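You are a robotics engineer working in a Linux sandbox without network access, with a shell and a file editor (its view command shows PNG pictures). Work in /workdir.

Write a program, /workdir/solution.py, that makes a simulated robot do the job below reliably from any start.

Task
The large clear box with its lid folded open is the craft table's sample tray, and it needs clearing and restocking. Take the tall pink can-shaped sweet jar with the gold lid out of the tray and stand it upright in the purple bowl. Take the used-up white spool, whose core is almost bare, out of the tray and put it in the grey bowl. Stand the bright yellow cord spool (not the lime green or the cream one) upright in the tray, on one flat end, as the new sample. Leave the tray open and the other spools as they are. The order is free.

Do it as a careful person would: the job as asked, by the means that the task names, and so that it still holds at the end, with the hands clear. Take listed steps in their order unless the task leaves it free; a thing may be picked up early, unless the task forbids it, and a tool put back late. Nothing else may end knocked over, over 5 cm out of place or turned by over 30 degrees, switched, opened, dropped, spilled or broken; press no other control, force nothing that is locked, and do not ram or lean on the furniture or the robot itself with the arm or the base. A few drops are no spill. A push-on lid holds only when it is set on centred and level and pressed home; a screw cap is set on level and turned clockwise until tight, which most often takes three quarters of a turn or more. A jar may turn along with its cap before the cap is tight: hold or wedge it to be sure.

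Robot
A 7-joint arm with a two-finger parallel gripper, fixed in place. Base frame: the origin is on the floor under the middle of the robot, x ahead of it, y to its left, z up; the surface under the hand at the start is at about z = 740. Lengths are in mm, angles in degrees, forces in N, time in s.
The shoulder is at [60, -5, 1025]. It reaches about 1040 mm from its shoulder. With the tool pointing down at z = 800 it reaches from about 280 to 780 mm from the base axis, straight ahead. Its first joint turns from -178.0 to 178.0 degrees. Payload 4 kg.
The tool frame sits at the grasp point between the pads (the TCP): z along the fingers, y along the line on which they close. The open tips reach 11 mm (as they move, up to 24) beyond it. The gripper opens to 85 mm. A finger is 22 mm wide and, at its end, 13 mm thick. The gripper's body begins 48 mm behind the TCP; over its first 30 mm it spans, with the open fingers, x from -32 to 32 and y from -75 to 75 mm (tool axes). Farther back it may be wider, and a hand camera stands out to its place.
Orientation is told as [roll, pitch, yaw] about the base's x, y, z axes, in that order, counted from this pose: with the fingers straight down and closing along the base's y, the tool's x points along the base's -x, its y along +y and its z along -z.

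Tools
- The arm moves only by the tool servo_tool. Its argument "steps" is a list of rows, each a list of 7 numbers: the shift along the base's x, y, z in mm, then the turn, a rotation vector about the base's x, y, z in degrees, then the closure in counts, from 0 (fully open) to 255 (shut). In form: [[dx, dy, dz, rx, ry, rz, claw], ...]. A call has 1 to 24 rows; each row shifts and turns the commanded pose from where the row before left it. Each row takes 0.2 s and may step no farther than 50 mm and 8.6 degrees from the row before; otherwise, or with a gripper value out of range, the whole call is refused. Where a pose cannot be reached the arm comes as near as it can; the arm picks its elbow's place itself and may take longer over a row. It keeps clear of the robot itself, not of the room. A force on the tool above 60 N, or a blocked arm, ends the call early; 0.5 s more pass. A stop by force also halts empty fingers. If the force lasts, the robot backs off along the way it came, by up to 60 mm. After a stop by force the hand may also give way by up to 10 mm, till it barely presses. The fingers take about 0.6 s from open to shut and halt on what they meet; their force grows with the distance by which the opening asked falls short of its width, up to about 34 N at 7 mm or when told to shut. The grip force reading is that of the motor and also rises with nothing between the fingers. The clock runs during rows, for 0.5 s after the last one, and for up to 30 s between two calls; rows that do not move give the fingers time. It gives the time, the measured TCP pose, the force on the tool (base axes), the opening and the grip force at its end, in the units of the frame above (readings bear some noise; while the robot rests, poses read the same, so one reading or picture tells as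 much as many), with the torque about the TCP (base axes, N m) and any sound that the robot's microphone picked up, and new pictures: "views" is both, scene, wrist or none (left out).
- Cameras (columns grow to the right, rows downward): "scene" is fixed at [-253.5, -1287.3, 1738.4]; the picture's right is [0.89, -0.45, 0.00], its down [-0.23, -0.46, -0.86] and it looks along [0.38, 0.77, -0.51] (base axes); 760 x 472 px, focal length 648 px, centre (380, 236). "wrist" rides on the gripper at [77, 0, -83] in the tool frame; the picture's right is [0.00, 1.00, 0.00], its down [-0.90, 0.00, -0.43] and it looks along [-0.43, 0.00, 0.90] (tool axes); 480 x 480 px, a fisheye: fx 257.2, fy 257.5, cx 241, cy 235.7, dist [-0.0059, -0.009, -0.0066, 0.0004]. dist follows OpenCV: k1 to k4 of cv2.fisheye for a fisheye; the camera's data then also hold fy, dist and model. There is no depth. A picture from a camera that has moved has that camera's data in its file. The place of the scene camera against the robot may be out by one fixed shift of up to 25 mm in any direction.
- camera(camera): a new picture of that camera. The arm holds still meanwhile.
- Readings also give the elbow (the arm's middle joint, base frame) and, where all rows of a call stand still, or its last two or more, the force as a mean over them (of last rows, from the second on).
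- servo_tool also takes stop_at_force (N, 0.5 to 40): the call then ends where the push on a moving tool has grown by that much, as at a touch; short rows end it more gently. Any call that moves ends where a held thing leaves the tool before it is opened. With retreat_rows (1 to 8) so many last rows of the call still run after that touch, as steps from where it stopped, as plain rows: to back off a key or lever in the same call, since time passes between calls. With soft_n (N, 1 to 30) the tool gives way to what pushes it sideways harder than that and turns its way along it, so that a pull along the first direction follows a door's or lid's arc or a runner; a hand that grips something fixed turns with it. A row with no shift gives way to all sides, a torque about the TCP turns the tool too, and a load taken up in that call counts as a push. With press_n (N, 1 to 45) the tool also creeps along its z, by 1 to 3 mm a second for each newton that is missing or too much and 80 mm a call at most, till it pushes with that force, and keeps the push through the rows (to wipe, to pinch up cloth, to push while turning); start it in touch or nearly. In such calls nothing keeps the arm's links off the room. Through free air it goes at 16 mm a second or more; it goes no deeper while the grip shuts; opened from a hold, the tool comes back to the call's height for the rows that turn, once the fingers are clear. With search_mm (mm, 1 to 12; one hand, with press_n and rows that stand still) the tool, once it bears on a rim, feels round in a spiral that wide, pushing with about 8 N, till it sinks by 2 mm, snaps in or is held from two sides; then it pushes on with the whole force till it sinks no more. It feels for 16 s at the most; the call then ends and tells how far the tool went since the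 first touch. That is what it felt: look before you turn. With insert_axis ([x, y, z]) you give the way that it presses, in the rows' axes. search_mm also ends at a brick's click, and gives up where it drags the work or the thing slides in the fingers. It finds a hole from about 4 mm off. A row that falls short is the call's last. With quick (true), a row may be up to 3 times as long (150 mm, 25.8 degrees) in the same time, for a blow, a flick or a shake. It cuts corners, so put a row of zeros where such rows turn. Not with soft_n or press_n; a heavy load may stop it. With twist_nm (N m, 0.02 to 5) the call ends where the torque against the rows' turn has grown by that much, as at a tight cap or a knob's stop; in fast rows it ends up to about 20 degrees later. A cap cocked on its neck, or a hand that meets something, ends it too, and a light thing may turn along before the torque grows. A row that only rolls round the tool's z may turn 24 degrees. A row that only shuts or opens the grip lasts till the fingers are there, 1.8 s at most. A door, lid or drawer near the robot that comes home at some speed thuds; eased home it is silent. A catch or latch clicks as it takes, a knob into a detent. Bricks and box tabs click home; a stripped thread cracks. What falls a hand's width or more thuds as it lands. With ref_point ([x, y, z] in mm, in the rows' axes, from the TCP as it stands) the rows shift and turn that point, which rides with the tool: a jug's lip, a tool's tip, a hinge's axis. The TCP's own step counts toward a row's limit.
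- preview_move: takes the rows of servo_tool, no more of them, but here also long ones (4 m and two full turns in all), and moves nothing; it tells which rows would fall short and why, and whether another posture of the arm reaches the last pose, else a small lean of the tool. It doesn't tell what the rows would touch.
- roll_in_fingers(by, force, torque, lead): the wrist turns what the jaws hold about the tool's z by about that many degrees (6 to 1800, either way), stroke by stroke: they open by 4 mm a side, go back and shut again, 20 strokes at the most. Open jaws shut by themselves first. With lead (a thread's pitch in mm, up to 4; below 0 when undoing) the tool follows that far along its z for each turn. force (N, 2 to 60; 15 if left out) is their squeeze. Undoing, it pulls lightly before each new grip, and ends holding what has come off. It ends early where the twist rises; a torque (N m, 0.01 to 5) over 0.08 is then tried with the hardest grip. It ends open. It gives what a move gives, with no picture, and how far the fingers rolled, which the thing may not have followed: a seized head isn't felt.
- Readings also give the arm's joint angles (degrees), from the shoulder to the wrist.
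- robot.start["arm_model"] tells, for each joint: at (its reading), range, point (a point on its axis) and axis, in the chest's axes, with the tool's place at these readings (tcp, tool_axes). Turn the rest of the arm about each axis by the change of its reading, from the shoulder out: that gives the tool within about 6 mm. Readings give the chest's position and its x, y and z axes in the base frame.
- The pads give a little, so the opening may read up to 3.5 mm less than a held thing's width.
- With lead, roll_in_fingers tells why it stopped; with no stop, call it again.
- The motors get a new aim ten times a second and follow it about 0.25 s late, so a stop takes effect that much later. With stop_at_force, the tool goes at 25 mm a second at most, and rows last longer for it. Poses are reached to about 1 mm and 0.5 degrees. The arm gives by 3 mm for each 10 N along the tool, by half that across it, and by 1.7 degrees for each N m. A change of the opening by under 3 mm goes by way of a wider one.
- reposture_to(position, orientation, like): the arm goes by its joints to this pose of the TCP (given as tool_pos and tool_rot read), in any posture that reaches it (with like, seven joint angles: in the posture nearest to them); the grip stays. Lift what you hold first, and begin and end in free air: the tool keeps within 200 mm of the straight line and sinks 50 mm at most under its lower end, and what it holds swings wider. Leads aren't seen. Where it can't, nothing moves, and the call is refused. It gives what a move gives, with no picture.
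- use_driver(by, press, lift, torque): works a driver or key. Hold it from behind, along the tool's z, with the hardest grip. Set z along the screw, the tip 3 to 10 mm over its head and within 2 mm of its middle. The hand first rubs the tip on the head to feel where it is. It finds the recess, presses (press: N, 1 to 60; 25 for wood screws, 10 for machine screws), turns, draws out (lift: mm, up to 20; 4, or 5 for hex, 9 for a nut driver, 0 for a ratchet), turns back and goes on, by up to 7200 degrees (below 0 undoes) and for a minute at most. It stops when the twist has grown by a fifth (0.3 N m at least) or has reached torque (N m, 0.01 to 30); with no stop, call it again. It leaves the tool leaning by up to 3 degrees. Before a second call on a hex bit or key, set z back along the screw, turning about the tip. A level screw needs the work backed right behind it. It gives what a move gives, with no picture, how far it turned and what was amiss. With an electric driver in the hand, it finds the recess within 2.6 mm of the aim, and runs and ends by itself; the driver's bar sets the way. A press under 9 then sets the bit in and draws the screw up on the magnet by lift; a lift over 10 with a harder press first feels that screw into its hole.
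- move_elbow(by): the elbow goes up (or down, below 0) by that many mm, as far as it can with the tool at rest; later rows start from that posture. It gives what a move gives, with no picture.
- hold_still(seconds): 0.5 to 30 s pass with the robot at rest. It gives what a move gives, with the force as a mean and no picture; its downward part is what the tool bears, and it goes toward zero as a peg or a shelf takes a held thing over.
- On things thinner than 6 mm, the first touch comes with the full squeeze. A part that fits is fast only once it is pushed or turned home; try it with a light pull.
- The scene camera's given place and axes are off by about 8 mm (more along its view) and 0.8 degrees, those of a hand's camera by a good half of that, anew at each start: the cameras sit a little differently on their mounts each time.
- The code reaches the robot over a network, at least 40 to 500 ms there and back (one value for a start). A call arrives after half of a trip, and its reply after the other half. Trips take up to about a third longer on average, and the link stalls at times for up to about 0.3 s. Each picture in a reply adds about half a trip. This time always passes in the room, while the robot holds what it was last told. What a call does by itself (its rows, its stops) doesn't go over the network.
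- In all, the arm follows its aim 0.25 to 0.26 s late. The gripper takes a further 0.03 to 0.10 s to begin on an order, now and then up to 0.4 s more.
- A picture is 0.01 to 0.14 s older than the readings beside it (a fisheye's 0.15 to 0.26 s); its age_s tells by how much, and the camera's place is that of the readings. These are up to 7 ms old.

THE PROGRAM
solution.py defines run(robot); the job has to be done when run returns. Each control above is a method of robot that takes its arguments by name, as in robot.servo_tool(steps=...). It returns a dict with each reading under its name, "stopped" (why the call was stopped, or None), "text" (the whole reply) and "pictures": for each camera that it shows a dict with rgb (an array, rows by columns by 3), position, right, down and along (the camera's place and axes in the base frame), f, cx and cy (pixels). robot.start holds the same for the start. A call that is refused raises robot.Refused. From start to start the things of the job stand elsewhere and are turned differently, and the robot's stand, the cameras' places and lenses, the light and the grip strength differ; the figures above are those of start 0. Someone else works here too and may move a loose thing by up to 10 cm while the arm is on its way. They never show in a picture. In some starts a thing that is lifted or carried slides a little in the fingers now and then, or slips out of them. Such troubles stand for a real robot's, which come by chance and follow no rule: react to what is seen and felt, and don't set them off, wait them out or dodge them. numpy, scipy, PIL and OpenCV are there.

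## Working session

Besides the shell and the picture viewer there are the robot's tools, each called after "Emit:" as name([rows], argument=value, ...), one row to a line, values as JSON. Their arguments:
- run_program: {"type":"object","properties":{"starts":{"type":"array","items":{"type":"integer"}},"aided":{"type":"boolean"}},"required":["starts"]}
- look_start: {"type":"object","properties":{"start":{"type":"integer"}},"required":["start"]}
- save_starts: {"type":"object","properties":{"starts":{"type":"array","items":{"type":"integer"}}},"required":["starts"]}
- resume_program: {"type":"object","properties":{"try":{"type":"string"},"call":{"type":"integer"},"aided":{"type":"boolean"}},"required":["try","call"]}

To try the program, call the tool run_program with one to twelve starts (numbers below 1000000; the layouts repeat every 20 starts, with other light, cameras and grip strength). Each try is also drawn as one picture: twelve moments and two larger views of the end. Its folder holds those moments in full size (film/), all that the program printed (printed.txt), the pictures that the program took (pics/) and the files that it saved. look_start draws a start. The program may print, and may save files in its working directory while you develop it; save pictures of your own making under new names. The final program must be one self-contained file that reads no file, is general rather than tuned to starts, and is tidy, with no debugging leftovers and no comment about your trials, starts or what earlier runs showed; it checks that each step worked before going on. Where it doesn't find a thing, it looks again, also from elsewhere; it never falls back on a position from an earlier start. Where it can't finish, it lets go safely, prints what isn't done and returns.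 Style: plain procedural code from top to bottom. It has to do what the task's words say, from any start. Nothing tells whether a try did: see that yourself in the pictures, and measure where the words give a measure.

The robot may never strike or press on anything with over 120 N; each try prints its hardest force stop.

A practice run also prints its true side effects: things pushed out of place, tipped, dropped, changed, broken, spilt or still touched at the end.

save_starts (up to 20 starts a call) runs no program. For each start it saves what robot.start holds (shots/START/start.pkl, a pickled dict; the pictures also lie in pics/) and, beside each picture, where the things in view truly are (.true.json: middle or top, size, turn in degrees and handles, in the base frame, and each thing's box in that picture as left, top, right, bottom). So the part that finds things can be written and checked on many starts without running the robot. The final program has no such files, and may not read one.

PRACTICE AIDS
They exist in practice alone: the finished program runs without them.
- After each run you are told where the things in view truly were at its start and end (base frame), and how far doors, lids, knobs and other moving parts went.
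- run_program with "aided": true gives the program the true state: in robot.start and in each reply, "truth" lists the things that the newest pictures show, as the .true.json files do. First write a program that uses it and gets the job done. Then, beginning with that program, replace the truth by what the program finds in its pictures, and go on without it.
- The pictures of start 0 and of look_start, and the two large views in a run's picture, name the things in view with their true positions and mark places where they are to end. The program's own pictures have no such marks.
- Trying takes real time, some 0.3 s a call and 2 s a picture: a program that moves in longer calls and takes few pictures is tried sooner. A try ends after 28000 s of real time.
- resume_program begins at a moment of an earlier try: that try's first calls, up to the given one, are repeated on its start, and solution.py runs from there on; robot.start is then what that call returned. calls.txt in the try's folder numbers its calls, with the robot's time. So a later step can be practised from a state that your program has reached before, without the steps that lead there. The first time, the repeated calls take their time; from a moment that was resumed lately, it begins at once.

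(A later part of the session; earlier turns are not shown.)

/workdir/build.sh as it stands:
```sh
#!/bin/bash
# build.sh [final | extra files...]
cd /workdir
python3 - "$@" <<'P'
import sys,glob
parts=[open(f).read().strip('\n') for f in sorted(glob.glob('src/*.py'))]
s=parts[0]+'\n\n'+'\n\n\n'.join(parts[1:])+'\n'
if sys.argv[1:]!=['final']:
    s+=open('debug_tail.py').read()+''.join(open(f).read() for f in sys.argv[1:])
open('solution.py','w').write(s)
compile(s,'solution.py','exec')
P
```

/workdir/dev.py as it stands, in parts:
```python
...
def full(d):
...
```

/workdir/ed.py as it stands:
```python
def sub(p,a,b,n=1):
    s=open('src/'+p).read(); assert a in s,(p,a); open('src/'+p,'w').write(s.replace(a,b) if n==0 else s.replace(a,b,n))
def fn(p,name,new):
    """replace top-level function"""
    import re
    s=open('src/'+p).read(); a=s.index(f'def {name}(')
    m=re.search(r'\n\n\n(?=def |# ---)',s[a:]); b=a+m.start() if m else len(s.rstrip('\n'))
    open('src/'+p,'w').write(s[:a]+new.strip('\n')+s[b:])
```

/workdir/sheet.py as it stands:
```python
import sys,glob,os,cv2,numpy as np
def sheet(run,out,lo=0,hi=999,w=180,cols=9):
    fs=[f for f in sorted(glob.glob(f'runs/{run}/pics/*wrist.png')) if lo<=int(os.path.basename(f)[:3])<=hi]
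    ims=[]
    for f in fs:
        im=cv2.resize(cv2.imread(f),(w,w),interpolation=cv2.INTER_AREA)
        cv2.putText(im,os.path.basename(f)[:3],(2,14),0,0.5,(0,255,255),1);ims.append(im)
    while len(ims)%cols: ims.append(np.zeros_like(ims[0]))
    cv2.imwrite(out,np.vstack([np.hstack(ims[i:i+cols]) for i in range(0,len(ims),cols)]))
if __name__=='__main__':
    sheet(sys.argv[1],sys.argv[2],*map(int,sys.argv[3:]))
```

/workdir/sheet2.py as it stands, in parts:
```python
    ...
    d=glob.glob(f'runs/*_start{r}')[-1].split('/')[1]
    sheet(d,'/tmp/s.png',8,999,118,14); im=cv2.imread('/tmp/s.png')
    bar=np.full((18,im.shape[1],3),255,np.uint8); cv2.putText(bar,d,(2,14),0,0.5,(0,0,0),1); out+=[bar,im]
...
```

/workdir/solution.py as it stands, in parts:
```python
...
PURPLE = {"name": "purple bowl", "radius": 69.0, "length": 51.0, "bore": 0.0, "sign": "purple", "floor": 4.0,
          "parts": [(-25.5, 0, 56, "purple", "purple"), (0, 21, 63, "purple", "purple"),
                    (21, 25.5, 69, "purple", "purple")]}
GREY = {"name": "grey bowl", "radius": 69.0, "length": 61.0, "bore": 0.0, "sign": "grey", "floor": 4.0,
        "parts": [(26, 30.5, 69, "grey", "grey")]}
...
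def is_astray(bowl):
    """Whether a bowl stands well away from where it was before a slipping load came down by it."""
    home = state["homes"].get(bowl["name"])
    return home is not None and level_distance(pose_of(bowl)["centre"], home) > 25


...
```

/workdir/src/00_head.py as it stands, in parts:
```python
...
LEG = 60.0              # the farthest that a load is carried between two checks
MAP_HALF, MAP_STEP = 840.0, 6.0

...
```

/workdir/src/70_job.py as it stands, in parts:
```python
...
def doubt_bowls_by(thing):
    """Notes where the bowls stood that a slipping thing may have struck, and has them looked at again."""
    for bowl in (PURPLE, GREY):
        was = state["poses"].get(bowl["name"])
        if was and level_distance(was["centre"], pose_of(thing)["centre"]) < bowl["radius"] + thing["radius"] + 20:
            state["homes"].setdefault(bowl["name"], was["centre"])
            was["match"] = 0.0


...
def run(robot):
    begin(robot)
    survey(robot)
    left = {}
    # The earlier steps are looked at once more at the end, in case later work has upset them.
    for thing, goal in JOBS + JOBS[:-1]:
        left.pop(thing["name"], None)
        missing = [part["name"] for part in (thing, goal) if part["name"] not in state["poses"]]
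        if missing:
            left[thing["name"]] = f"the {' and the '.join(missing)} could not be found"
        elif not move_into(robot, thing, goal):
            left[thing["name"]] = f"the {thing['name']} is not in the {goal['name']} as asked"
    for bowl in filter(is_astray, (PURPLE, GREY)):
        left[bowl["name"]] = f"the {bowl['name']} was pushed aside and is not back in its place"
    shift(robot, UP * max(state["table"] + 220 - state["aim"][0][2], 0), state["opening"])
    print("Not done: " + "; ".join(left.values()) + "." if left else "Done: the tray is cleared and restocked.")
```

```bash
cd /workdir && python3 - <<'P'
import cv2,numpy as np
from sheet import sheet
out=[]
for d in ('035_start220','035_start229','035_start306'):
    sheet(d,'/tmp/s.png',8,999,112,14); im=cv2.imread('/tmp/s.png')
    bar=np.full((18,im.shape[1],3),255,np.uint8); cv2.putText(bar,d,(2,14),0,0.5,(0,0,0),1); out+=[bar,im]
cv2.imwrite('v/s1.png',np.vstack(out))
ims=[cv2.resize(cv2.imread(f'runs/034_start423/pics/{n}_wrist.png'),(300,300)) for n in ('016','028','029','031')]
cv2.imwrite('v/s2.png',np.hstack(ims))
P
```

```text
(no output)
```

View /workdir/v/s1.png

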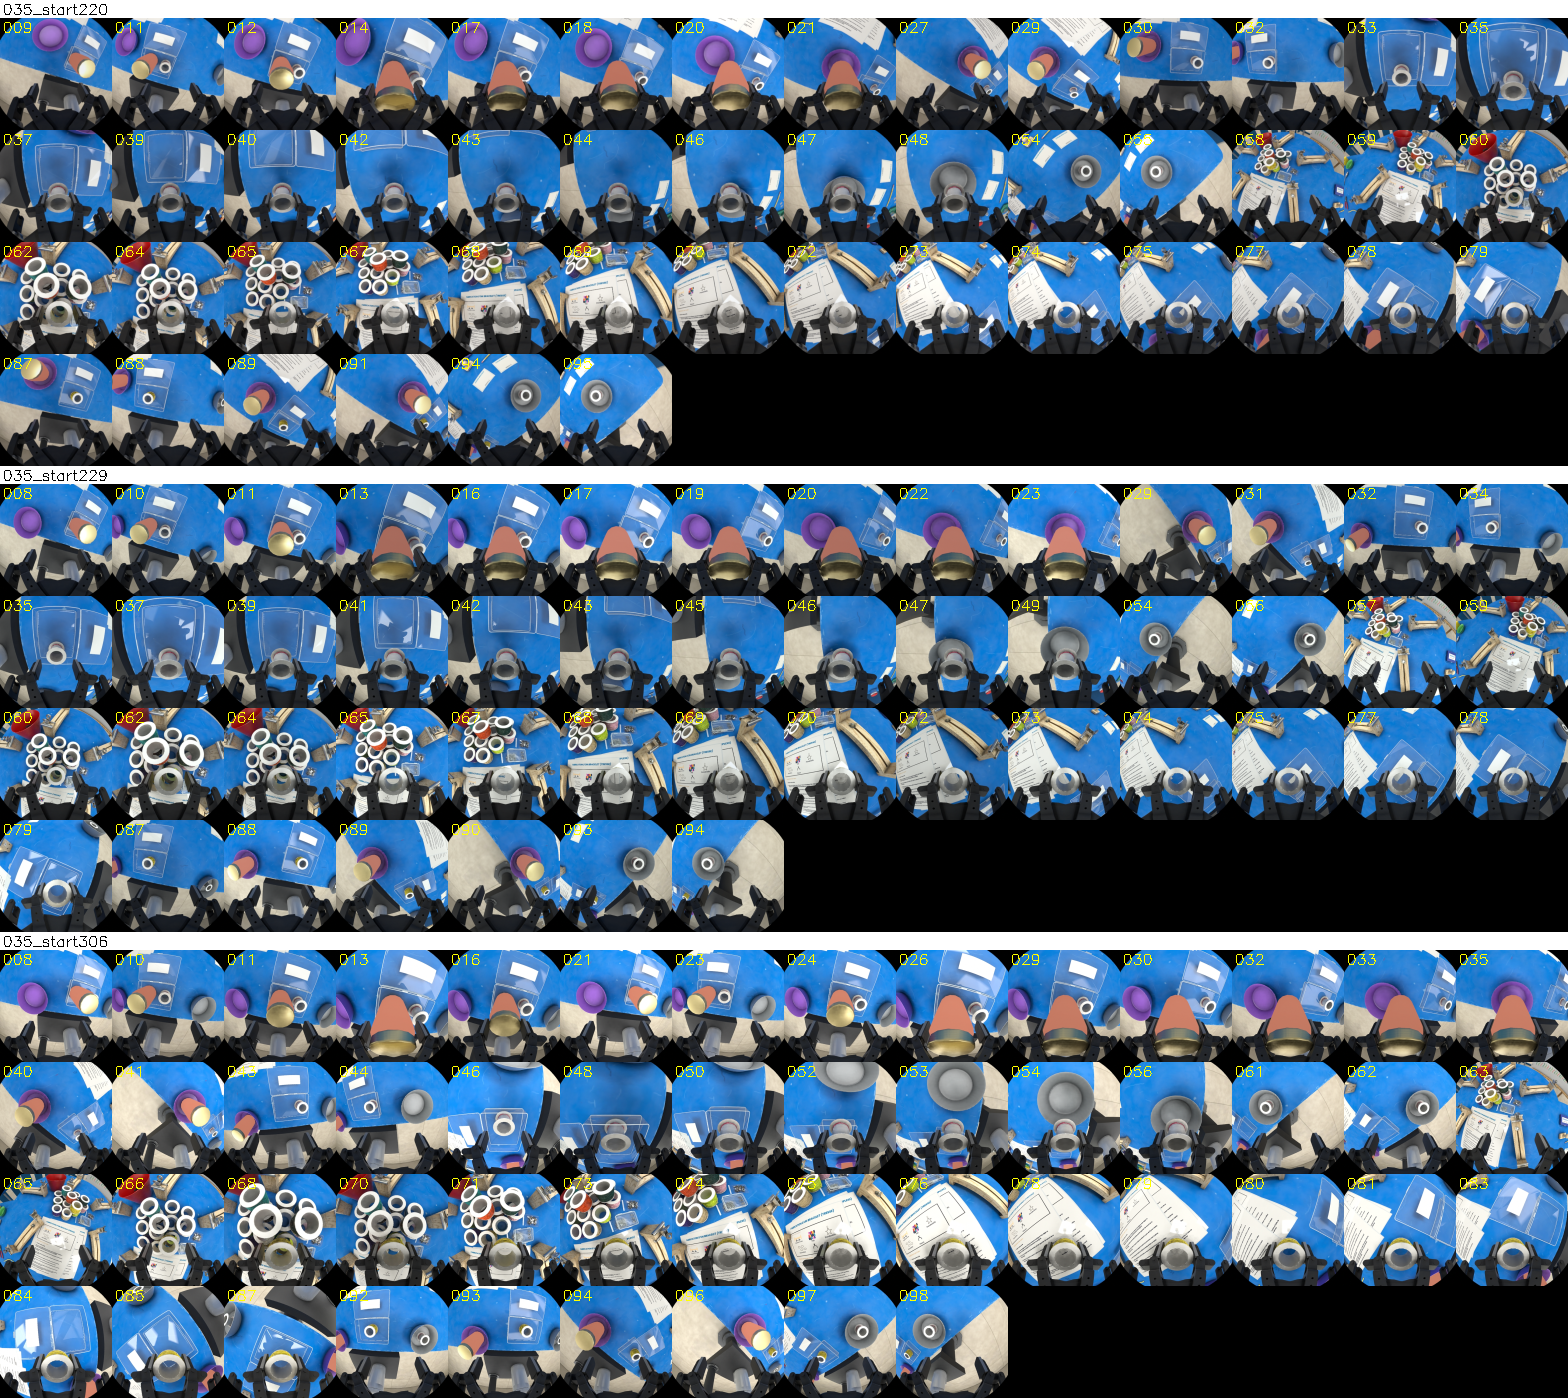

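View /workdir/v/s2.png

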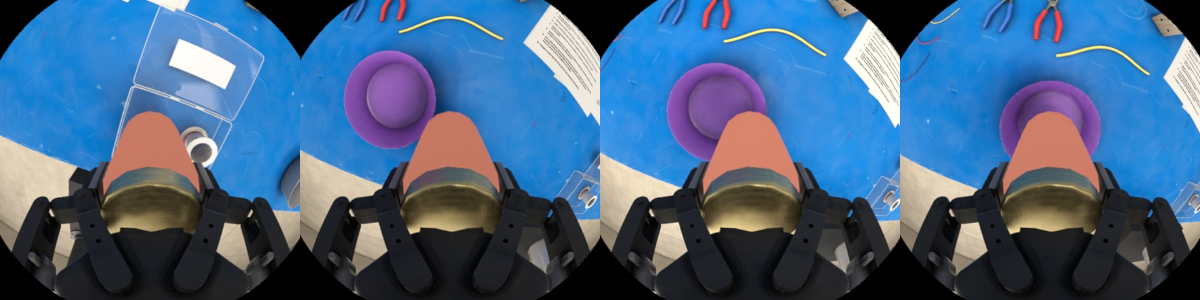

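Emit:
run_program(starts=[7001,7023,7045,7067,7089,7112,7134,7156,7178,7180])

```text
start 7001: the program ran to its end; ended at 293 s after 71 calls; force stops 0; side effects: none; picture: runs/036_start7001/film.png
truly, at the start (base frame, mm): sealed fruit drop jar middle [320.0, 43.0, 807.0], turned -90.0 degrees; kit bowl middle [375.0, 335.0, 765.0], turned 80.0 degrees; used-up cord spool middle [320.0, -33.0, 765.0], turned -90.0 degrees; slop bowl middle [455.0, -350.0, 770.0], turned 96.0 degrees; cord spool middle [882.0, 115.0, 808.0], turned -90.0 degrees; card box middle [320.0, 10.0, 758.0], turned -90.0 degrees; card box lid middle [431.0, 10.0, 783.0], turned to 170.0 degrees (shut 0.0, open 170.0); second jig outer clip lever middle [595.0, -60.0, 829.0], turned to -2.0 degrees (shut -2.0, open 24.0); letter clip middle [612.0, -55.0, 839.0], turned 15.0 degrees; complex bracelet instruction sheet middle [670.0, 148.0, 740.0]; simple bracelet instruction sheet middle [670.0, 151.0, 740.0]; first jig outer clip lever middle [641.0, 390.0, 829.0], turned to -2.0 degrees (shut -2.0, open 24.0); braid bracelet instruction sheet middle [673.0, 204.0, 741.0]; letter clip middle [656.0, 380.0, 839.0], turned -34.0 degrees; bracelet jig middle [696.0, -32.0, 784.0], turned 15.0 degrees; second jig sliding post middle [727.0, -23.0, 784.0], slid to 0.0 (shut 0.0, open 140.0)
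truly, at the end (base frame, mm): sealed fruit drop jar middle [376.0, 334.0, 809.0], turned -90.0 degrees; kit bowl middle [375.0, 335.0, 765.0], turned 80.0 degrees; used-up cord spool middle [452.0, -352.0, 767.0], turned -90.0 degrees; slop bowl middle [455.0, -350.0, 770.0], turned 96.0 degrees; cord spool middle [319.0, 45.0, 765.0], turned -158.0 degrees; card box middle [320.0, 10.0, 758.0], turned -90.0 degrees; workshop card middle [585.0, -450.0, 740.0], turned -97.0 degrees; workshop card middle [600.0, -310.0, 740.0], turned -85.0 degrees; spare clip lever middle [591.0, -578.0, 752.0], turned to -35.0 degrees (shut -35.0, open 24.0); letter clip middle [597.0, -589.0, 762.0], turned -65.0 degrees; dial middle [560.0, -670.0, 788.0], turned to 0.0 degrees (shut 0.0, open 355.0); pencil middle [690.0, -460.0, 744.0], turned -82.0 degrees; session timer middle [560.0, -670.0, 757.0], turned -90.0 degrees; second jig outer clip lever middle [595.0, -60.0, 829.0], turned to -2.0 degrees (shut -2.0, open 24.0); card box lid middle [431.0, 10.0, 783.0], turned to 170.0 degrees (shut 0.0, open 170.0); rubber stamp middle [730.0, -320.0, 775.0], turned -84.0 degrees
truly, parts that move: card box lid turns from 0 (shut) to 170 (open) degrees: 170 at the start, 170 to 170 on the way, 170 at the end; second jig outer clip lever turns from -2 (shut) to 24 (open) degrees: -2 at the start, -2 to -2 on the way, -2 at the end; first jig outer clip lever turns from -2 (shut) to 24 (open) degrees: -2 at the start, -2 to -2 on the way, -2 at the end; second jig sliding post slides from 0 (shut) to 140 (open) mm: 0 at the start, 0 to 0 on the way, 0 at the end; second jig inner clip lever turns from -2 (shut) to 24 (open) degrees: -2 at the start, -2 to -2 on the way, -2 at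 the end; second jig wing nut turns from 0 (shut) to 180 (open) degrees: 0 at the start, 0 to 0 on the way, 0 at the end; first jig sliding post slides from 0 (shut) to 140 (open) mm: 0 at the start, 0 to 0 on the way, 0 at the end; first jig inner clip lever turns from -2 (shut) to 24 (open) degrees: -2 at the start, -2 to -2 on the way, -2 at the end
Done: the tray is cleared and restocked.

start 7023: the program ran to its end; ended at 311 s after 75 calls; force stops 0; side effects: none; picture: runs/036_start7023/film.png
truly, at the start (base frame, mm): sealed fruit drop jar middle [320.0, 93.0, 807.0], turned -90.0 degrees; kit bowl middle [395.0, 560.0, 765.0], turned -107.0 degrees; used-up cord spool middle [320.0, 17.0, 765.0], turned -90.0 degrees; slop bowl middle [331.0, -315.0, 770.0], turned 100.0 degrees; cord spool middle [882.0, 165.0, 808.0], turned -90.0 degrees; card box middle [320.0, 60.0, 758.0], turned -90.0 degrees; second jig outer clip lever middle [595.0, -10.0, 829.0], turned to -2.0 degrees (shut -2.0, open 24.0); letter clip middle [612.0, -5.0, 839.0], turned 15.0 degrees; card box lid middle [432.0, 60.0, 783.0], turned to 170.0 degrees (shut 0.0, open 170.0); bracelet jig middle [696.0, 18.0, 784.0], turned 15.0 degrees; second jig sliding post middle [727.0, 27.0, 784.0], slid to 0.0 (shut 0.0, open 140.0); second jig inner clip lever middle [781.0, 41.0, 829.0], turned to -2.0 degrees (shut -2.0, open 24.0); second jig wing nut middle [755.0, 34.0, 787.0], turned to 0.0 degrees (shut 0.0, open 180.0); letter clip middle [798.0, 45.0, 839.0], turned 15.0 degrees
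truly, at the end (base frame, mm): sealed fruit drop jar middle [396.0, 558.0, 809.0], turned -90.0 degrees; kit bowl middle [395.0, 560.0, 765.0], turned -107.0 degrees; used-up cord spool middle [331.0, -314.0, 767.0], turned -90.0 degrees; slop bowl middle [331.0, -315.0, 770.0], turned 100.0 degrees; cord spool middle [318.0, 59.0, 765.0], turned -157.0 degrees; card box middle [320.0, 60.0, 758.0], turned -90.0 degrees; workshop card middle [585.0, -400.0, 740.0], turned -97.0 degrees; workshop card middle [600.0, -260.0, 740.0], turned -85.0 degrees
truly, parts that move: second jig outer clip lever turns from -2 (shut) to 24 (open) degrees: -2 at the start, -2 to -2 on the way, -2 at the end; card box lid turns from 0 (shut) to 170 (open) degrees: 170 at the start, 170 to 170 on the way, 170 at the end; second jig sliding post slides from 0 (shut) to 140 (open) mm: 0 at the start, 0 to 0 on the way, 0 at the end; second jig inner clip lever turns from -2 (shut) to 24 (open) degrees: -2 at the start, -2 to -2 on the way, -2 at the end; second jig wing nut turns from 0 (shut) to 180 (open) degrees: 0 at the start, 0 to 0 on the way, 0 at the end; first jig outer clip lever turns from -2 (shut) to 24 (open) degrees: -2 at the start, -2 to -2 on the way, -2 at the end; first jig sliding post slides from 0 (shut) to 140 (open) mm: 0 at the start, 0 to 0 on the way, 0 at the end; red pliers arm turns from 0 (shut) to 10 (open) degrees: -0 at the start, -0 to -0 on the way, -0 at the end
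Done: the tray is cleared and restocked.

start 7045: the program ran to its end; ended at 322 s after 71 calls; force stops 0; side effects: none; picture: runs/036_start7045/film.png
truly, at the start (base frame, mm): sealed fruit drop jar middle [320.0, 93.0, 807.0], turned -90.0 degrees; kit bowl middle [389.0, 385.0, 765.0], turned -163.0 degrees; used-up cord spool middle [320.0, 17.0, 765.0], turned -90.0 degrees; slop bowl middle [397.0, -132.0, 770.0], turned -100.0 degrees; cord spool middle [882.0, 165.0, 808.0], turned -90.0 degrees; card box middle [320.0, 60.0, 758.0], turned -90.0 degrees; card box lid middle [431.0, 60.0, 783.0], turned to 170.0 degrees (shut 0.0, open 170.0); orange braided sample middle [533.0, 511.0, 742.0]
truly, at the end (base frame, mm): sealed fruit drop jar middle [389.0, 383.0, 809.0], turned -90.0 degrees; kit bowl middle [389.0, 385.0, 765.0], turned -163.0 degrees; used-up cord spool middle [399.0, -131.0, 767.0], turned -98.0 degrees; slop bowl middle [397.0, -132.0, 770.0], turned -100.0 degrees; cord spool middle [321.0, 59.0, 765.0], turned -149.0 degrees; card box middle [320.0, 60.0, 758.0], turned -90.0 degrees; card box lid middle [432.0, 60.0, 783.0], turned to 170.0 degrees (shut 0.0, open 170.0); workshop card middle [600.0, -260.0, 740.0], turned -85.0 degrees; second jig outer clip lever middle [595.0, -10.0, 829.0], turned to -2.0 degrees (shut -2.0, open 24.0); letter clip middle [612.0, -5.0, 839.0], turned 15.0 degrees; workshop card middle [585.0, -400.0, 740.0], turned -97.0 degrees; rubber stamp middle [730.0, -270.0, 775.0], turned -84.0 degrees; bracelet jig middle [696.0, 19.0, 784.0], turned 15.0 degrees
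truly, parts that move: card box lid turns from 0 (shut) to 170 (open) degrees: 170 at the start, 170 to 170 on the way, 170 at the end; second jig outer clip lever turns from -2 (shut) to 24 (open) degrees: -2 at the start, -2 to -2 on the way, -2 at the end; second jig sliding post slides from 0 (shut) to 140 (open) mm: 0 at the start, 0 to 0 on the way, 0 at the end; second jig inner clip lever turns from -2 (shut) to 24 (open) degrees: -2 at the start, -2 to -2 on the way, -2 at the end; second jig wing nut turns from 0 (shut) to 180 (open) degrees: 0 at the start, 0 to 0 on the way, 0 at the end; first jig outer clip lever turns from -2 (shut) to 24 (open) degrees: -2 at the start, -2 to -2 on the way, -2 at the end; first jig sliding post slides from 0 (shut) to 140 (open) mm: 0 at the start, 0 to 0 on the way, 0 at the end; red pliers arm turns from 0 (shut) to 10 (open) degrees: -0 at the start, -0 to -0 on the way, -0 at the end
Done: the tray is cleared and restocked.

start 7067: the program ran to its end; ended at 332 s after 76 calls; force stops 0; side effects: none; picture: runs/036_start7067/film.png
truly, at the start (base frame, mm): sealed fruit drop jar middle [320.0, 93.0, 807.0], turned -90.0 degrees; kit bowl middle [389.0, 486.0, 765.0], turned 129.0 degrees; used-up cord spool middle [320.0, 17.0, 765.0], turned -90.0 degrees; slop bowl middle [414.0, -269.0, 770.0], turned 77.0 degrees; cord spool middle [882.0, 165.0, 808.0], turned -90.0 degrees; card box middle [320.0, 60.0, 758.0], turned -90.0 degrees; workshop card middle [600.0, -260.0, 740.0], turned -85.0 degrees; workshop card middle [585.0, -400.0, 740.0], turned -97.0 degrees; second jig outer clip lever middle [595.0, -10.0, 829.0], turned to -2.0 degrees (shut -2.0, open 24.0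); letter clip middle [612.0, -5.0, 839.0], turned 15.0 degrees; rubber stamp middle [730.0, -270.0, 775.0], turned -84.0 degrees; pencil middle [690.0, -410.0, 744.0], turned -82.0 degrees; spare clip lever middle [591.0, -528.0, 752.0], turned to -35.0 degrees (shut -35.0, open 24.0); letter clip middle [597.0, -539.0, 762.0], turned -65.0 degrees; dial middle [560.0, -620.0, 788.0], turned to 0.0 degrees (shut 0.0, open 355.0); card box lid middle [432.0, 60.0, 783.0], turned to 170.0 degrees (shut 0.0, open 170.0)
truly, at the end (base frame, mm): sealed fruit drop jar middle [387.0, 485.0, 809.0], turned -90.0 degrees; kit bowl middle [389.0, 486.0, 765.0], turned 129.0 degrees; used-up cord spool middle [416.0, -268.0, 767.0], turned -90.0 degrees; slop bowl middle [414.0, -269.0, 770.0], turned 77.0 degrees; cord spool middle [319.0, 60.0, 765.0], turned -154.0 degrees; card box middle [320.0, 60.0, 758.0], turned -90.0 degrees; workshop card middle [585.0, -400.0, 740.0], turned -97.0 degrees; workshop card middle [600.0, -260.0, 740.0], turned -85.0 degrees; spare clip lever middle [591.0, -528.0, 752.0], turned to -35.0 degrees (shut -35.0, open 24.0); letter clip middle [597.0, -539.0, 762.0], turned -65.0 degrees; dial middle [560.0, -620.0, 788.0], turned to 0.0 degrees (shut 0.0, open 355.0); pencil middle [690.0, -410.0, 744.0], turned -82.0 degrees; session timer middle [560.0, -620.0, 757.0], turned -90.0 degrees; second jig outer clip lever middle [595.0, -10.0, 829.0], turned to -2.0 degrees (shut -2.0, open 24.0); card box lid middle [432.0, 60.0, 783.0], turned to 170.0 degrees (shut 0.0, open 170.0); letter clip middle [612.0, -5.0, 839.0], turned 15.0 degrees
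truly, parts that move: second jig outer clip lever turns from -2 (shut) to 24 (open) degrees: -2 at the start, -2 to -2 on the way, -2 at the end; spare clip lever turns from -35 (shut) to 24 (open) degrees: -35 at the start, -35 to -35 on the way, -35 at the end; dial turns from 0 (shut) to 355 (open) degrees: 0 at the start, 0 to 0 on the way, 0 at the end; card box lid turns from 0 (shut) to 170 (open) degrees: 170 at the start, 170 to 170 on the way, 170 at the end; second jig sliding post slides from 0 (shut) to 140 (open) mm: 0 at the start, 0 to 0 on the way, 0 at the end; second jig inner clip lever turns from -2 (shut) to 24 (open) degrees: -2 at the start, -2 to -2 on the way, -2 at the end; second jig wing nut turns from 0 (shut) to 180 (open) degrees: 0 at the start, 0 to 0 on the way, 0 at the end; first jig outer clip lever turns from -2 (shut) to 24 (open) degrees: -2 at the start, -2 to -2 on the way, -2 at the end
Done: the tray is cleared and restocked.

start 7089: the program ran to its end; ended at 386 s after 102 calls; force stops 0; side effects: none; picture: runs/036_start7089/film.png
truly, at the start (base frame, mm): sealed fruit drop jar middle [320.0, 93.0, 807.0], turned -90.0 degrees; kit bowl middle [264.0, 307.0, 765.0], turned 18.0 degrees; used-up cord spool middle [320.0, 17.0, 765.0], turned -90.0 degrees; slop bowl middle [259.0, -287.0, 770.0], turned -102.0 degrees; cord spool middle [882.0, 165.0, 808.0], turned -90.0 degrees; card box middle [320.0, 60.0, 758.0], turned -90.0 degrees; second jig outer clip lever middle [595.0, -10.0, 829.0], turned to -2.0 degrees (shut -2.0, open 24.0); letter clip middle [612.0, -5.0, 839.0], turned 15.0 degrees; card box lid middle [431.0, 60.0, 783.0], turned to 170.0 degrees (shut 0.0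, open 170.0); bracelet jig middle [696.0, 19.0, 784.0], turned 15.0 degrees; second jig sliding post middle [727.0, 27.0, 784.0], slid to 0.0 (shut 0.0, open 140.0)
truly, at the end (base frame, mm): sealed fruit drop jar middle [292.0, 307.0, 809.0], turned -90.0 degrees; kit bowl middle [290.0, 301.0, 765.0], turned 40.0 degrees; used-up cord spool middle [260.0, -282.0, 767.0], turned -102.0 degrees; slop bowl middle [259.0, -287.0, 770.0], turned -102.0 degrees; cord spool middle [318.0, 62.0, 765.0], turned -159.0 degrees; card box middle [320.0, 60.0, 758.0], turned -90.0 degrees
truly, parts that move: second jig outer clip lever turns from -2 (shut) to 24 (open) degrees: -2 at the start, -2 to -2 on the way, -2 at the end; card box lid turns from 0 (shut) to 170 (open) degrees: 170 at the start, 170 to 170 on the way, 170 at the end; second jig sliding post slides from 0 (shut) to 140 (open) mm: 0 at the start, 0 to 0 on the way, 0 at the end; second jig inner clip lever turns from -2 (shut) to 24 (open) degrees: -2 at the start, -2 to -2 on the way, -2 at the end; second jig wing nut turns from 0 (shut) to 180 (open) degrees: 0 at the start, 0 to 0 on the way, 0 at the end; first jig outer clip lever turns from -2 (shut) to 24 (open) degrees: -2 at the start, -2 to -2 on the way, -2 at the end; first jig sliding post slides from 0 (shut) to 140 (open) mm: 0 at the start, 0 to 0 on the way, 0 at the end; red pliers arm turns from 0 (shut) to 10 (open) degrees: -0 at the start, -0 to -0 on the way, -0 at the end
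Not done: the purple bowl was pushed aside and is not back in its place.

start 7112: the program ran to its end; ended at 282 s after 67 calls; force stops 0; side effects: none; picture: runs/036_start7112/film.png
truly, at the start (base frame, mm): sealed fruit drop jar middle [320.0, 93.0, 807.0], turned -90.0 degrees; kit bowl middle [287.0, 261.0, 765.0], turned 72.0 degrees; used-up cord spool middle [320.0, 17.0, 765.0], turned -90.0 degrees; slop bowl middle [266.0, -166.0, 770.0], turned 114.0 degrees; cord spool middle [882.0, 165.0, 808.0], turned -90.0 degrees; card box middle [320.0, 60.0, 758.0], turned -90.0 degrees; second jig outer clip lever middle [595.0, -10.0, 829.0], turned to -2.0 degrees (shut -2.0, open 24.0); letter clip middle [612.0, -5.0, 839.0], turned 15.0 degrees; card box lid middle [432.0, 60.0, 783.0], turned to 170.0 degrees (shut 0.0, open 170.0); bracelet jig middle [696.0, 18.0, 784.0], turned 15.0 degrees; second jig sliding post middle [727.0, 27.0, 784.0], slid to 0.0 (shut 0.0, open 140.0); second jig inner clip lever middle [781.0, 41.0, 829.0], turned to -2.0 degrees (shut -2.0, open 24.0); letter clip middle [798.0, 45.0, 839.0], turned 15.0 degrees; workshop card middle [600.0, -260.0, 740.0], turned -85.0 degrees
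truly, at the end (base frame, mm): sealed fruit drop jar middle [286.0, 255.0, 809.0], turned -91.0 degrees; kit bowl middle [287.0, 261.0, 765.0], turned 72.0 degrees; used-up cord spool middle [264.0, -166.0, 767.0], turned -90.0 degrees; slop bowl middle [266.0, -166.0, 770.0], turned 114.0 degrees; cord spool middle [322.0, 59.0, 765.0], turned -157.0 degrees; card box middle [320.0, 60.0, 758.0], turned -90.0 degrees; card box lid middle [432.0, 60.0, 783.0], turned to 170.0 degrees (shut 0.0, open 170.0)
truly, parts that move: second jig outer clip lever turns from -2 (shut) to 24 (open) degrees: -2 at the start, -2 to -2 on the way, -2 at the end; card box lid turns from 0 (shut) to 170 (open) degrees: 170 at the start, 170 to 170 on the way, 170 at the end; second jig sliding post slides from 0 (shut) to 140 (open) mm: 0 at the start, 0 to 0 on the way, 0 at the end; second jig inner clip lever turns from -2 (shut) to 24 (open) degrees: -2 at the start, -2 to -2 on the way, -2 at the end; second jig wing nut turns from 0 (shut) to 180 (open) degrees: 0 at the start, 0 to 0 on the way, 0 at the end; first jig outer clip lever turns from -2 (shut) to 24 (open) degrees: -2 at the start, -2 to -2 on the way, -2 at the end; first jig sliding post slides from 0 (shut) to 140 (open) mm: 0 at the start, 0 to 0 on the way, 0 at the end; clasp box lid turns from 0 (shut) to 170 (open) degrees: -0 at the start, -0 to -0 on the way, -0 at the end
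Done: the tray is cleared and restocked.

start 7134: the program ran to its end; ended at 281 s after 66 calls; force stops 0; side effects: none; picture: runs/036_start7134/film.png
truly, at the start (base frame, mm): sealed fruit drop jar middle [320.0, 93.0, 807.0], turned -90.0 degrees; kit bowl middle [382.0, 342.0, 765.0], turned 125.0 degrees; used-up cord spool middle [320.0, 17.0, 765.0], turned -90.0 degrees; slop bowl middle [388.0, -185.0, 770.0], turned 152.0 degrees; cord spool middle [882.0, 165.0, 808.0], turned -90.0 degrees; card box middle [320.0, 60.0, 758.0], turned -90.0 degrees; card box lid middle [431.0, 60.0, 783.0], turned to 170.0 degrees (shut 0.0, open 170.0); first jig outer clip lever middle [641.0, 440.0, 829.0], turned to -2.0 degrees (shut -2.0, open 24.0); letter clip middle [655.0, 430.0, 839.0], turned -34.0 degrees; orange braided sample middle [533.0, 511.0, 742.0]
truly, at the end (base frame, mm): sealed fruit drop jar middle [382.0, 343.0, 809.0], turned -90.0 degrees; kit bowl middle [382.0, 342.0, 765.0], turned 125.0 degrees; used-up cord spool middle [388.0, -185.0, 767.0], turned -90.0 degrees; slop bowl middle [388.0, -185.0, 770.0], turned 152.0 degrees; cord spool middle [317.0, 60.0, 765.0], turned -146.0 degrees; card box middle [320.0, 60.0, 758.0], turned -90.0 degrees; workshop card middle [600.0, -260.0, 740.0], turned -85.0 degrees; workshop card middle [585.0, -400.0, 740.0], turned -97.0 degrees; card box lid middle [431.0, 60.0, 783.0], turned to 170.0 degrees (shut 0.0, open 170.0); second jig outer clip lever middle [595.0, -10.0, 829.0], turned to -2.0 degrees (shut -2.0, open 24.0); letter clip middle [612.0, -5.0, 839.0], turned 15.0 degrees; spare clip lever middle [591.0, -527.0, 752.0], turned to -35.0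 degrees (shut -35.0, open 24.0); letter clip middle [597.0, -539.0, 762.0], turned -65.0 degrees; pencil middle [690.0, -410.0, 744.0], turned -82.0 degrees; rubber stamp middle [730.0, -270.0, 775.0], turned -84.0 degrees
truly, parts that move: card box lid turns from 0 (shut) to 170 (open) degrees: 170 at the start, 170 to 170 on the way, 170 at the end; first jig outer clip lever turns from -2 (shut) to 24 (open) degrees: -2 at the start, -2 to -2 on the way, -2 at the end; second jig outer clip lever turns from -2 (shut) to 24 (open) degrees: -2 at the start, -2 to -2 on the way, -2 at the end; second jig sliding post slides from 0 (shut) to 140 (open) mm: 0 at the start, 0 to 0 on the way, 0 at the end; second jig inner clip lever turns from -2 (shut) to 24 (open) degrees: -2 at the start, -2 to -2 on the way, -2 at the end; second jig wing nut turns from 0 (shut) to 180 (open) degrees: 0 at the start, 0 to 0 on the way, 0 at the end; first jig sliding post slides from 0 (shut) to 140 (open) mm: 0 at the start, 0 to 0 on the way, 0 at the end; red pliers arm turns from 0 (shut) to 10 (open) degrees: -0 at the start, -0 to -0 on the way, -0 at the end
Done: the tray is cleared and restocked.

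start 7156: the program ran to its end; ended at 295 s after 72 calls; force stops 0; side effects: none; picture: runs/036_start7156/film.png
truly, at the start (base frame, mm): sealed fruit drop jar middle [320.0, 93.0, 807.0], turned -90.0 degrees; kit bowl middle [321.0, 326.0, 765.0], turned 177.0 degrees; used-up cord spool middle [320.0, 17.0, 765.0], turned -90.0 degrees; slop bowl middle [298.0, -195.0, 770.0], turned 45.0 degrees; cord spool middle [882.0, 165.0, 808.0], turned -90.0 degrees; card box middle [320.0, 60.0, 758.0], turned -90.0 degrees; orange braided sample middle [533.0, 511.0, 742.0]; first jig outer clip lever middle [641.0, 440.0, 829.0], turned to -2.0 degrees (shut -2.0, open 24.0); card box lid middle [432.0, 60.0, 783.0], turned to 170.0 degrees (shut 0.0, open 170.0); letter clip middle [656.0, 430.0, 839.0], turned -34.0 degrees
truly, at the end (base frame, mm): sealed fruit drop jar middle [321.0, 329.0, 809.0], turned -81.0 degrees; kit bowl middle [321.0, 326.0, 765.0], turned 177.0 degrees; used-up cord spool middle [298.0, -195.0, 767.0], turned -87.0 degrees; slop bowl middle [298.0, -195.0, 770.0], turned 45.0 degrees; cord spool middle [322.0, 62.0, 765.0], turned -134.0 degrees; card box middle [320.0, 60.0, 758.0], turned -90.0 degrees; card box lid middle [431.0, 60.0, 783.0], turned to 170.0 degrees (shut 0.0, open 170.0); workshop card middle [600.0, -260.0, 740.0], turned -85.0 degrees; workshop card middle [585.0, -400.0, 740.0], turned -97.0 degrees
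truly, parts that move: first jig outer clip lever turns from -2 (shut) to 24 (open) degrees: -2 at the start, -2 to -2 on the way, -2 at the end; card box lid turns from 0 (shut) to 170 (open) degrees: 170 at the start, 170 to 170 on the way, 170 at the end; second jig outer clip lever turns from -2 (shut) to 24 (open) degrees: -2 at the start, -2 to -2 on the way, -2 at the end; second jig sliding post slides from 0 (shut) to 140 (open) mm: 0 at the start, 0 to 0 on the way, 0 at the end; second jig inner clip lever turns from -2 (shut) to 24 (open) degrees: -2 at the start, -2 to -2 on the way, -2 at the end; second jig wing nut turns from 0 (shut) to 180 (open) degrees: 0 at the start, 0 to 0 on the way, 0 at the end; first jig sliding post slides from 0 (shut) to 140 (open) mm: 0 at the start, 0 to 0 on the way, 0 at the end; red pliers arm turns from 0 (shut) to 10 (open) degrees: -0 at the start, -0 to -0 on the way, -0 at the end
Done: the tray is cleared and restocked.

start 7178: the program ran to its end; ended at 312 s after 70 calls; force stops 0; side effects: none; picture: runs/036_start7178/film.png
truly, at the start (base frame, mm): sealed fruit drop jar middle [320.0, 93.0, 807.0], turned -90.0 degrees; kit bowl middle [346.0, 261.0, 765.0], turned 32.0 degrees; used-up cord spool middle [320.0, 17.0, 765.0], turned -90.0 degrees; slop bowl middle [439.0, -339.0, 770.0], turned 108.0 degrees; cord spool middle [882.0, 165.0, 808.0], turned -90.0 degrees; card box middle [320.0, 60.0, 758.0], turned -90.0 degrees; card box lid middle [432.0, 60.0, 783.0], turned to 170.0 degrees (shut 0.0, open 170.0); second jig outer clip lever middle [595.0, -10.0, 829.0], turned to -2.0 degrees (shut -2.0, open 24.0); letter clip middle [612.0, -5.0, 839.0], turned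 15.0 degrees; complex bracelet instruction sheet middle [670.0, 198.0, 740.0]; simple bracelet instruction sheet middle [670.0, 201.0, 740.0]; first jig outer clip lever middle [641.0, 440.0, 829.0], turned to -2.0 degrees (shut -2.0, open 24.0); braid bracelet instruction sheet middle [673.0, 254.0, 741.0]; letter clip middle [656.0, 430.0, 839.0], turned -34.0 degrees; bracelet jig middle [696.0, 18.0, 784.0], turned 15.0 degrees; second jig sliding post middle [727.0, 27.0, 784.0], slid to 0.0 (shut 0.0, open 140.0)
truly, at the end (base frame, mm): sealed fruit drop jar middle [346.0, 260.0, 809.0], turned -91.0 degrees; kit bowl middle [346.0, 261.0, 765.0], turned 32.0 degrees; used-up cord spool middle [442.0, -339.0, 767.0], turned -83.0 degrees; slop bowl middle [440.0, -339.0, 770.0], turned 108.0 degrees; cord spool middle [319.0, 61.0, 765.0], turned -148.0 degrees; card box middle [320.0, 60.0, 758.0], turned -90.0 degrees; workshop card middle [585.0, -400.0, 740.0], turned -97.0 degrees; workshop card middle [600.0, -260.0, 740.0], turned -85.0 degrees; spare clip lever middle [591.0, -528.0, 752.0], turned to -35.0 degrees (shut -35.0, open 24.0); letter clip middle [597.0, -539.0, 762.0], turned -65.0 degrees; dial middle [560.0, -620.0, 788.0], turned to 0.0 degrees (shut 0.0, open 355.0); session timer middle [560.0, -620.0, 757.0], turned -90.0 degrees; pencil middle [690.0, -410.0, 744.0], turned -82.0 degrees; rubber stamp middle [730.0, -270.0, 775.0], turned -84.0 degrees
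truly, parts that move: card box lid turns from 0 (shut) to 170 (open) degrees: 170 at the start, 170 to 170 on the way, 170 at the end; second jig outer clip lever turns from -2 (shut) to 24 (open) degrees: -2 at the start, -2 to -2 on the way, -2 at the end; first jig outer clip lever turns from -2 (shut) to 24 (open) degrees: -2 at the start, -2 to -2 on the way, -2 at the end; second jig sliding post slides from 0 (shut) to 140 (open) mm: 0 at the start, 0 to 0 on the way, 0 at the end; second jig inner clip lever turns from -2 (shut) to 24 (open) degrees: -2 at the start, -2 to -2 on the way, -2 at the end; second jig wing nut turns from 0 (shut) to 180 (open) degrees: 0 at the start, 0 to 0 on the way, 0 at the end; first jig sliding post slides from 0 (shut) to 140 (open) mm: 0 at the start, 0 to 0 on the way, 0 at the end; red pliers arm turns from 0 (shut) to 10 (open) degrees: -0 at the start, -0 to -0 on the way, -0 at the end
Done: the tray is cleared and restocked.

start 7180: the program ran to its end; ended at 347 s after 87 calls; force stops 0; side effects: none; picture: runs/036_start7180/film.png
truly, at the start (base frame, mm): sealed fruit drop jar middle [320.0, 93.0, 807.0], turned -90.0 degrees; kit bowl middle [387.0, 242.0, 765.0], turned -16.0 degrees; used-up cord spool middle [320.0, 17.0, 765.0], turned -90.0 degrees; slop bowl middle [400.0, -343.0, 770.0], turned 71.0 degrees; cord spool middle [882.0, 165.0, 808.0], turned -90.0 degrees; card box middle [320.0, 60.0, 758.0], turned -90.0 degrees; second jig outer clip lever middle [595.0, -10.0, 829.0], turned to -2.0 degrees (shut -2.0, open 24.0); letter clip middle [612.0, -5.0, 839.0], turned 15.0 degrees; card box lid middle [431.0, 60.0, 783.0], turned to 170.0 degrees (shut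 0.0, open 170.0); workshop card middle [600.0, -260.0, 740.0], turned -85.0 degrees; bracelet jig middle [696.0, 19.0, 784.0], turned 15.0 degrees; second jig sliding post middle [727.0, 27.0, 784.0], slid to 0.0 (shut 0.0, open 140.0); workshop card middle [585.0, -400.0, 740.0], turned -97.0 degrees; rubber stamp middle [730.0, -270.0, 775.0], turned -84.0 degrees
truly, at the end (base frame, mm): sealed fruit drop jar middle [387.0, 241.0, 809.0], turned -92.0 degrees; kit bowl middle [387.0, 242.0, 765.0], turned -15.0 degrees; used-up cord spool middle [401.0, -346.0, 767.0], turned -102.0 degrees; slop bowl middle [400.0, -343.0, 770.0], turned 71.0 degrees; cord spool middle [320.0, 64.0, 765.0], turned -146.0 degrees; card box middle [319.0, 64.0, 758.0], turned -91.0 degrees; workshop card middle [585.0, -400.0, 740.0], turned -97.0 degrees; spare clip lever middle [591.0, -527.0, 752.0], turned to -35.0 degrees (shut -35.0, open 24.0); workshop card middle [600.0, -260.0, 740.0], turned -85.0 degrees; letter clip middle [597.0, -539.0, 762.0], turned -65.0 degrees; dial middle [560.0, -620.0, 788.0], turned to 0.0 degrees (shut 0.0, open 355.0); session timer middle [560.0, -620.0, 757.0], turned -90.0 degrees; pencil middle [690.0, -410.0, 744.0], turned -82.0 degrees
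truly, parts that move: second jig outer clip lever turns from -2 (shut) to 24 (open) degrees: -2 at the start, -2 to -2 on the way, -2 at the end; card box lid turns from 0 (shut) to 170 (open) degrees: 170 at the start, 170 to 170 on the way, 170 at the end; second jig sliding post slides from 0 (shut) to 140 (open) mm: 0 at the start, 0 to 0 on the way, 0 at the end; second jig inner clip lever turns from -2 (shut) to 24 (open) degrees: -2 at the start, -2 to -2 on the way, -2 at the end; second jig wing nut turns from 0 (shut) to 180 (open) degrees: 0 at the start, 0 to 0 on the way, 0 at the end; first jig outer clip lever turns from -2 (shut) to 24 (open) degrees: -2 at the start, -2 to -2 on the way, -2 at the end; first jig sliding post slides from 0 (shut) to 140 (open) mm: 0 at the start, 0 to 0 on the way, 0 at the end; red pliers arm turns from 0 (shut) to 10 (open) degrees: -0 at the start, -0 to -0 on the way, -0 at the end
Done: the tray is cleared and restocked.
```

```bash
cd /workdir && grep -n -A6 "^def is_astray" solution.py; python3 - <<'P'
import cv2,numpy as np
from sheet import sheet
out=[]
for d,hi in (('036_start7089',999),('036_start7180',999)):
    sheet(d,'/tmp/s.png',8,hi,112,14); im=cv2.imread('/tmp/s.png')
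    bar=np.full((18,im.shape[1],3),255,np.uint8); cv2.putText(bar,d,(2,14),0,0.5,(0,0,0),1); out+=[bar,im]
cv2.imwrite('v/s1.png',np.vstack(out))
P
```

```text
568:def is_astray(bowl):
569-    """Whether a bowl stands well away from where it was before a slipping load came down by it."""
570-    home = state["homes"].get(bowl["name"])
571-    return home is not None and level_distance(pose_of(bowl)["centre"], home) > 25
572-
573-
574-def hide(view, thing, pose):
```

View /workdir/v/s1.png

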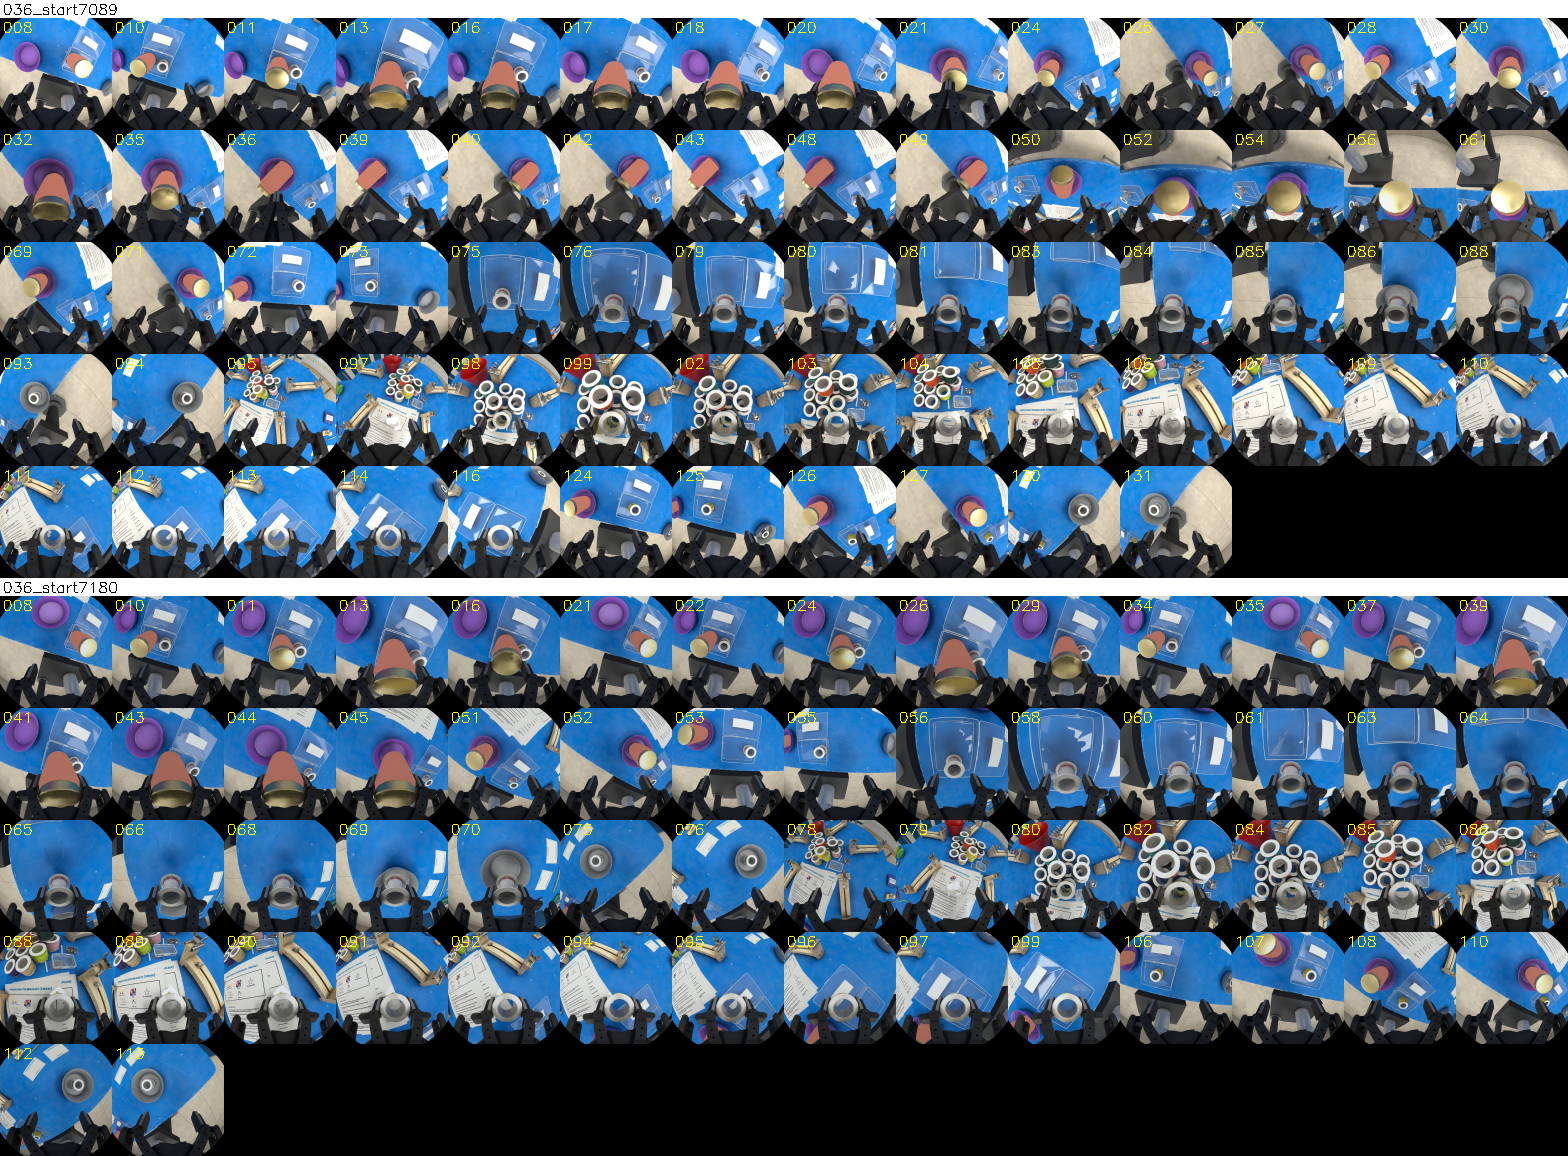

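```bash
cd /workdir && f=$(grep -l "^def is_astray" src/*.py | xargs basename) && python3 - "$f" <<'P'
import sys
from ed import *
f=sys.argv[1]
sub(f,'def is_astray(bowl):','def is_astray(bowl, limit=25.0):')
sub(f,'"""Whether a bowl stands well away from where it was before a slipping load came down by it."""','"""Whether a bowl stands farther than the limit from where it was before a slipping load came down by it."""')
sub(f,'home) > 25','home) > limit')
sub('70_job.py','''    for bowl in filter(is_astray, (PURPLE, GREY)):
        left[bowl["name"]] = f"the {bowl['name']} was pushed aside and is not back in its place"''','''    for bowl in (PURPLE, GREY):
        if is_astray(bowl, OUT_OF_PLACE):
            left[bowl["name"]] = f"the {bowl['name']} was pushed aside and is not back in its place"''')
sub('00_head.py','MAP_HALF, MAP_STEP =','OUT_OF_PLACE = 50.0     # the farthest that a bowl may end from where it stood\nMAP_HALF, MAP_STEP =')
P
./build.sh final && awk 'length>120' solution.py; diff keep_final_033.py solution.py; python3 -m pyflakes solution.py 2>&1 | head
```

```text
23a24
> OUT_OF_PLACE = 50.0     # the farthest that a bowl may end from where it stood
568,569c569,570
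< def is_astray(bowl):
<     """Whether a bowl stands well away from where it was before a slipping load came down by it."""
---
> def is_astray(bowl, limit=25.0):
>     """Whether a bowl stands farther than the limit from where it was before a slipping load came down by it."""
571c572
<     return home is not None and level_distance(pose_of(bowl)["centre"], home) > 25
---
>     return home is not None and level_distance(pose_of(bowl)["centre"], home) > limit
1464,1465c1465,1467
<     for bowl in filter(is_astray, (PURPLE, GREY)):
<         left[bowl["name"]] = f"the {bowl['name']} was pushed aside and is not back in its place"
---
>     for bowl in (PURPLE, GREY):
>         if is_astray(bowl, OUT_OF_PLACE):
>             left[bowl["name"]] = f"the {bowl['name']} was pushed aside and is not back in its place"
python3.13: No module named pyflakes
```

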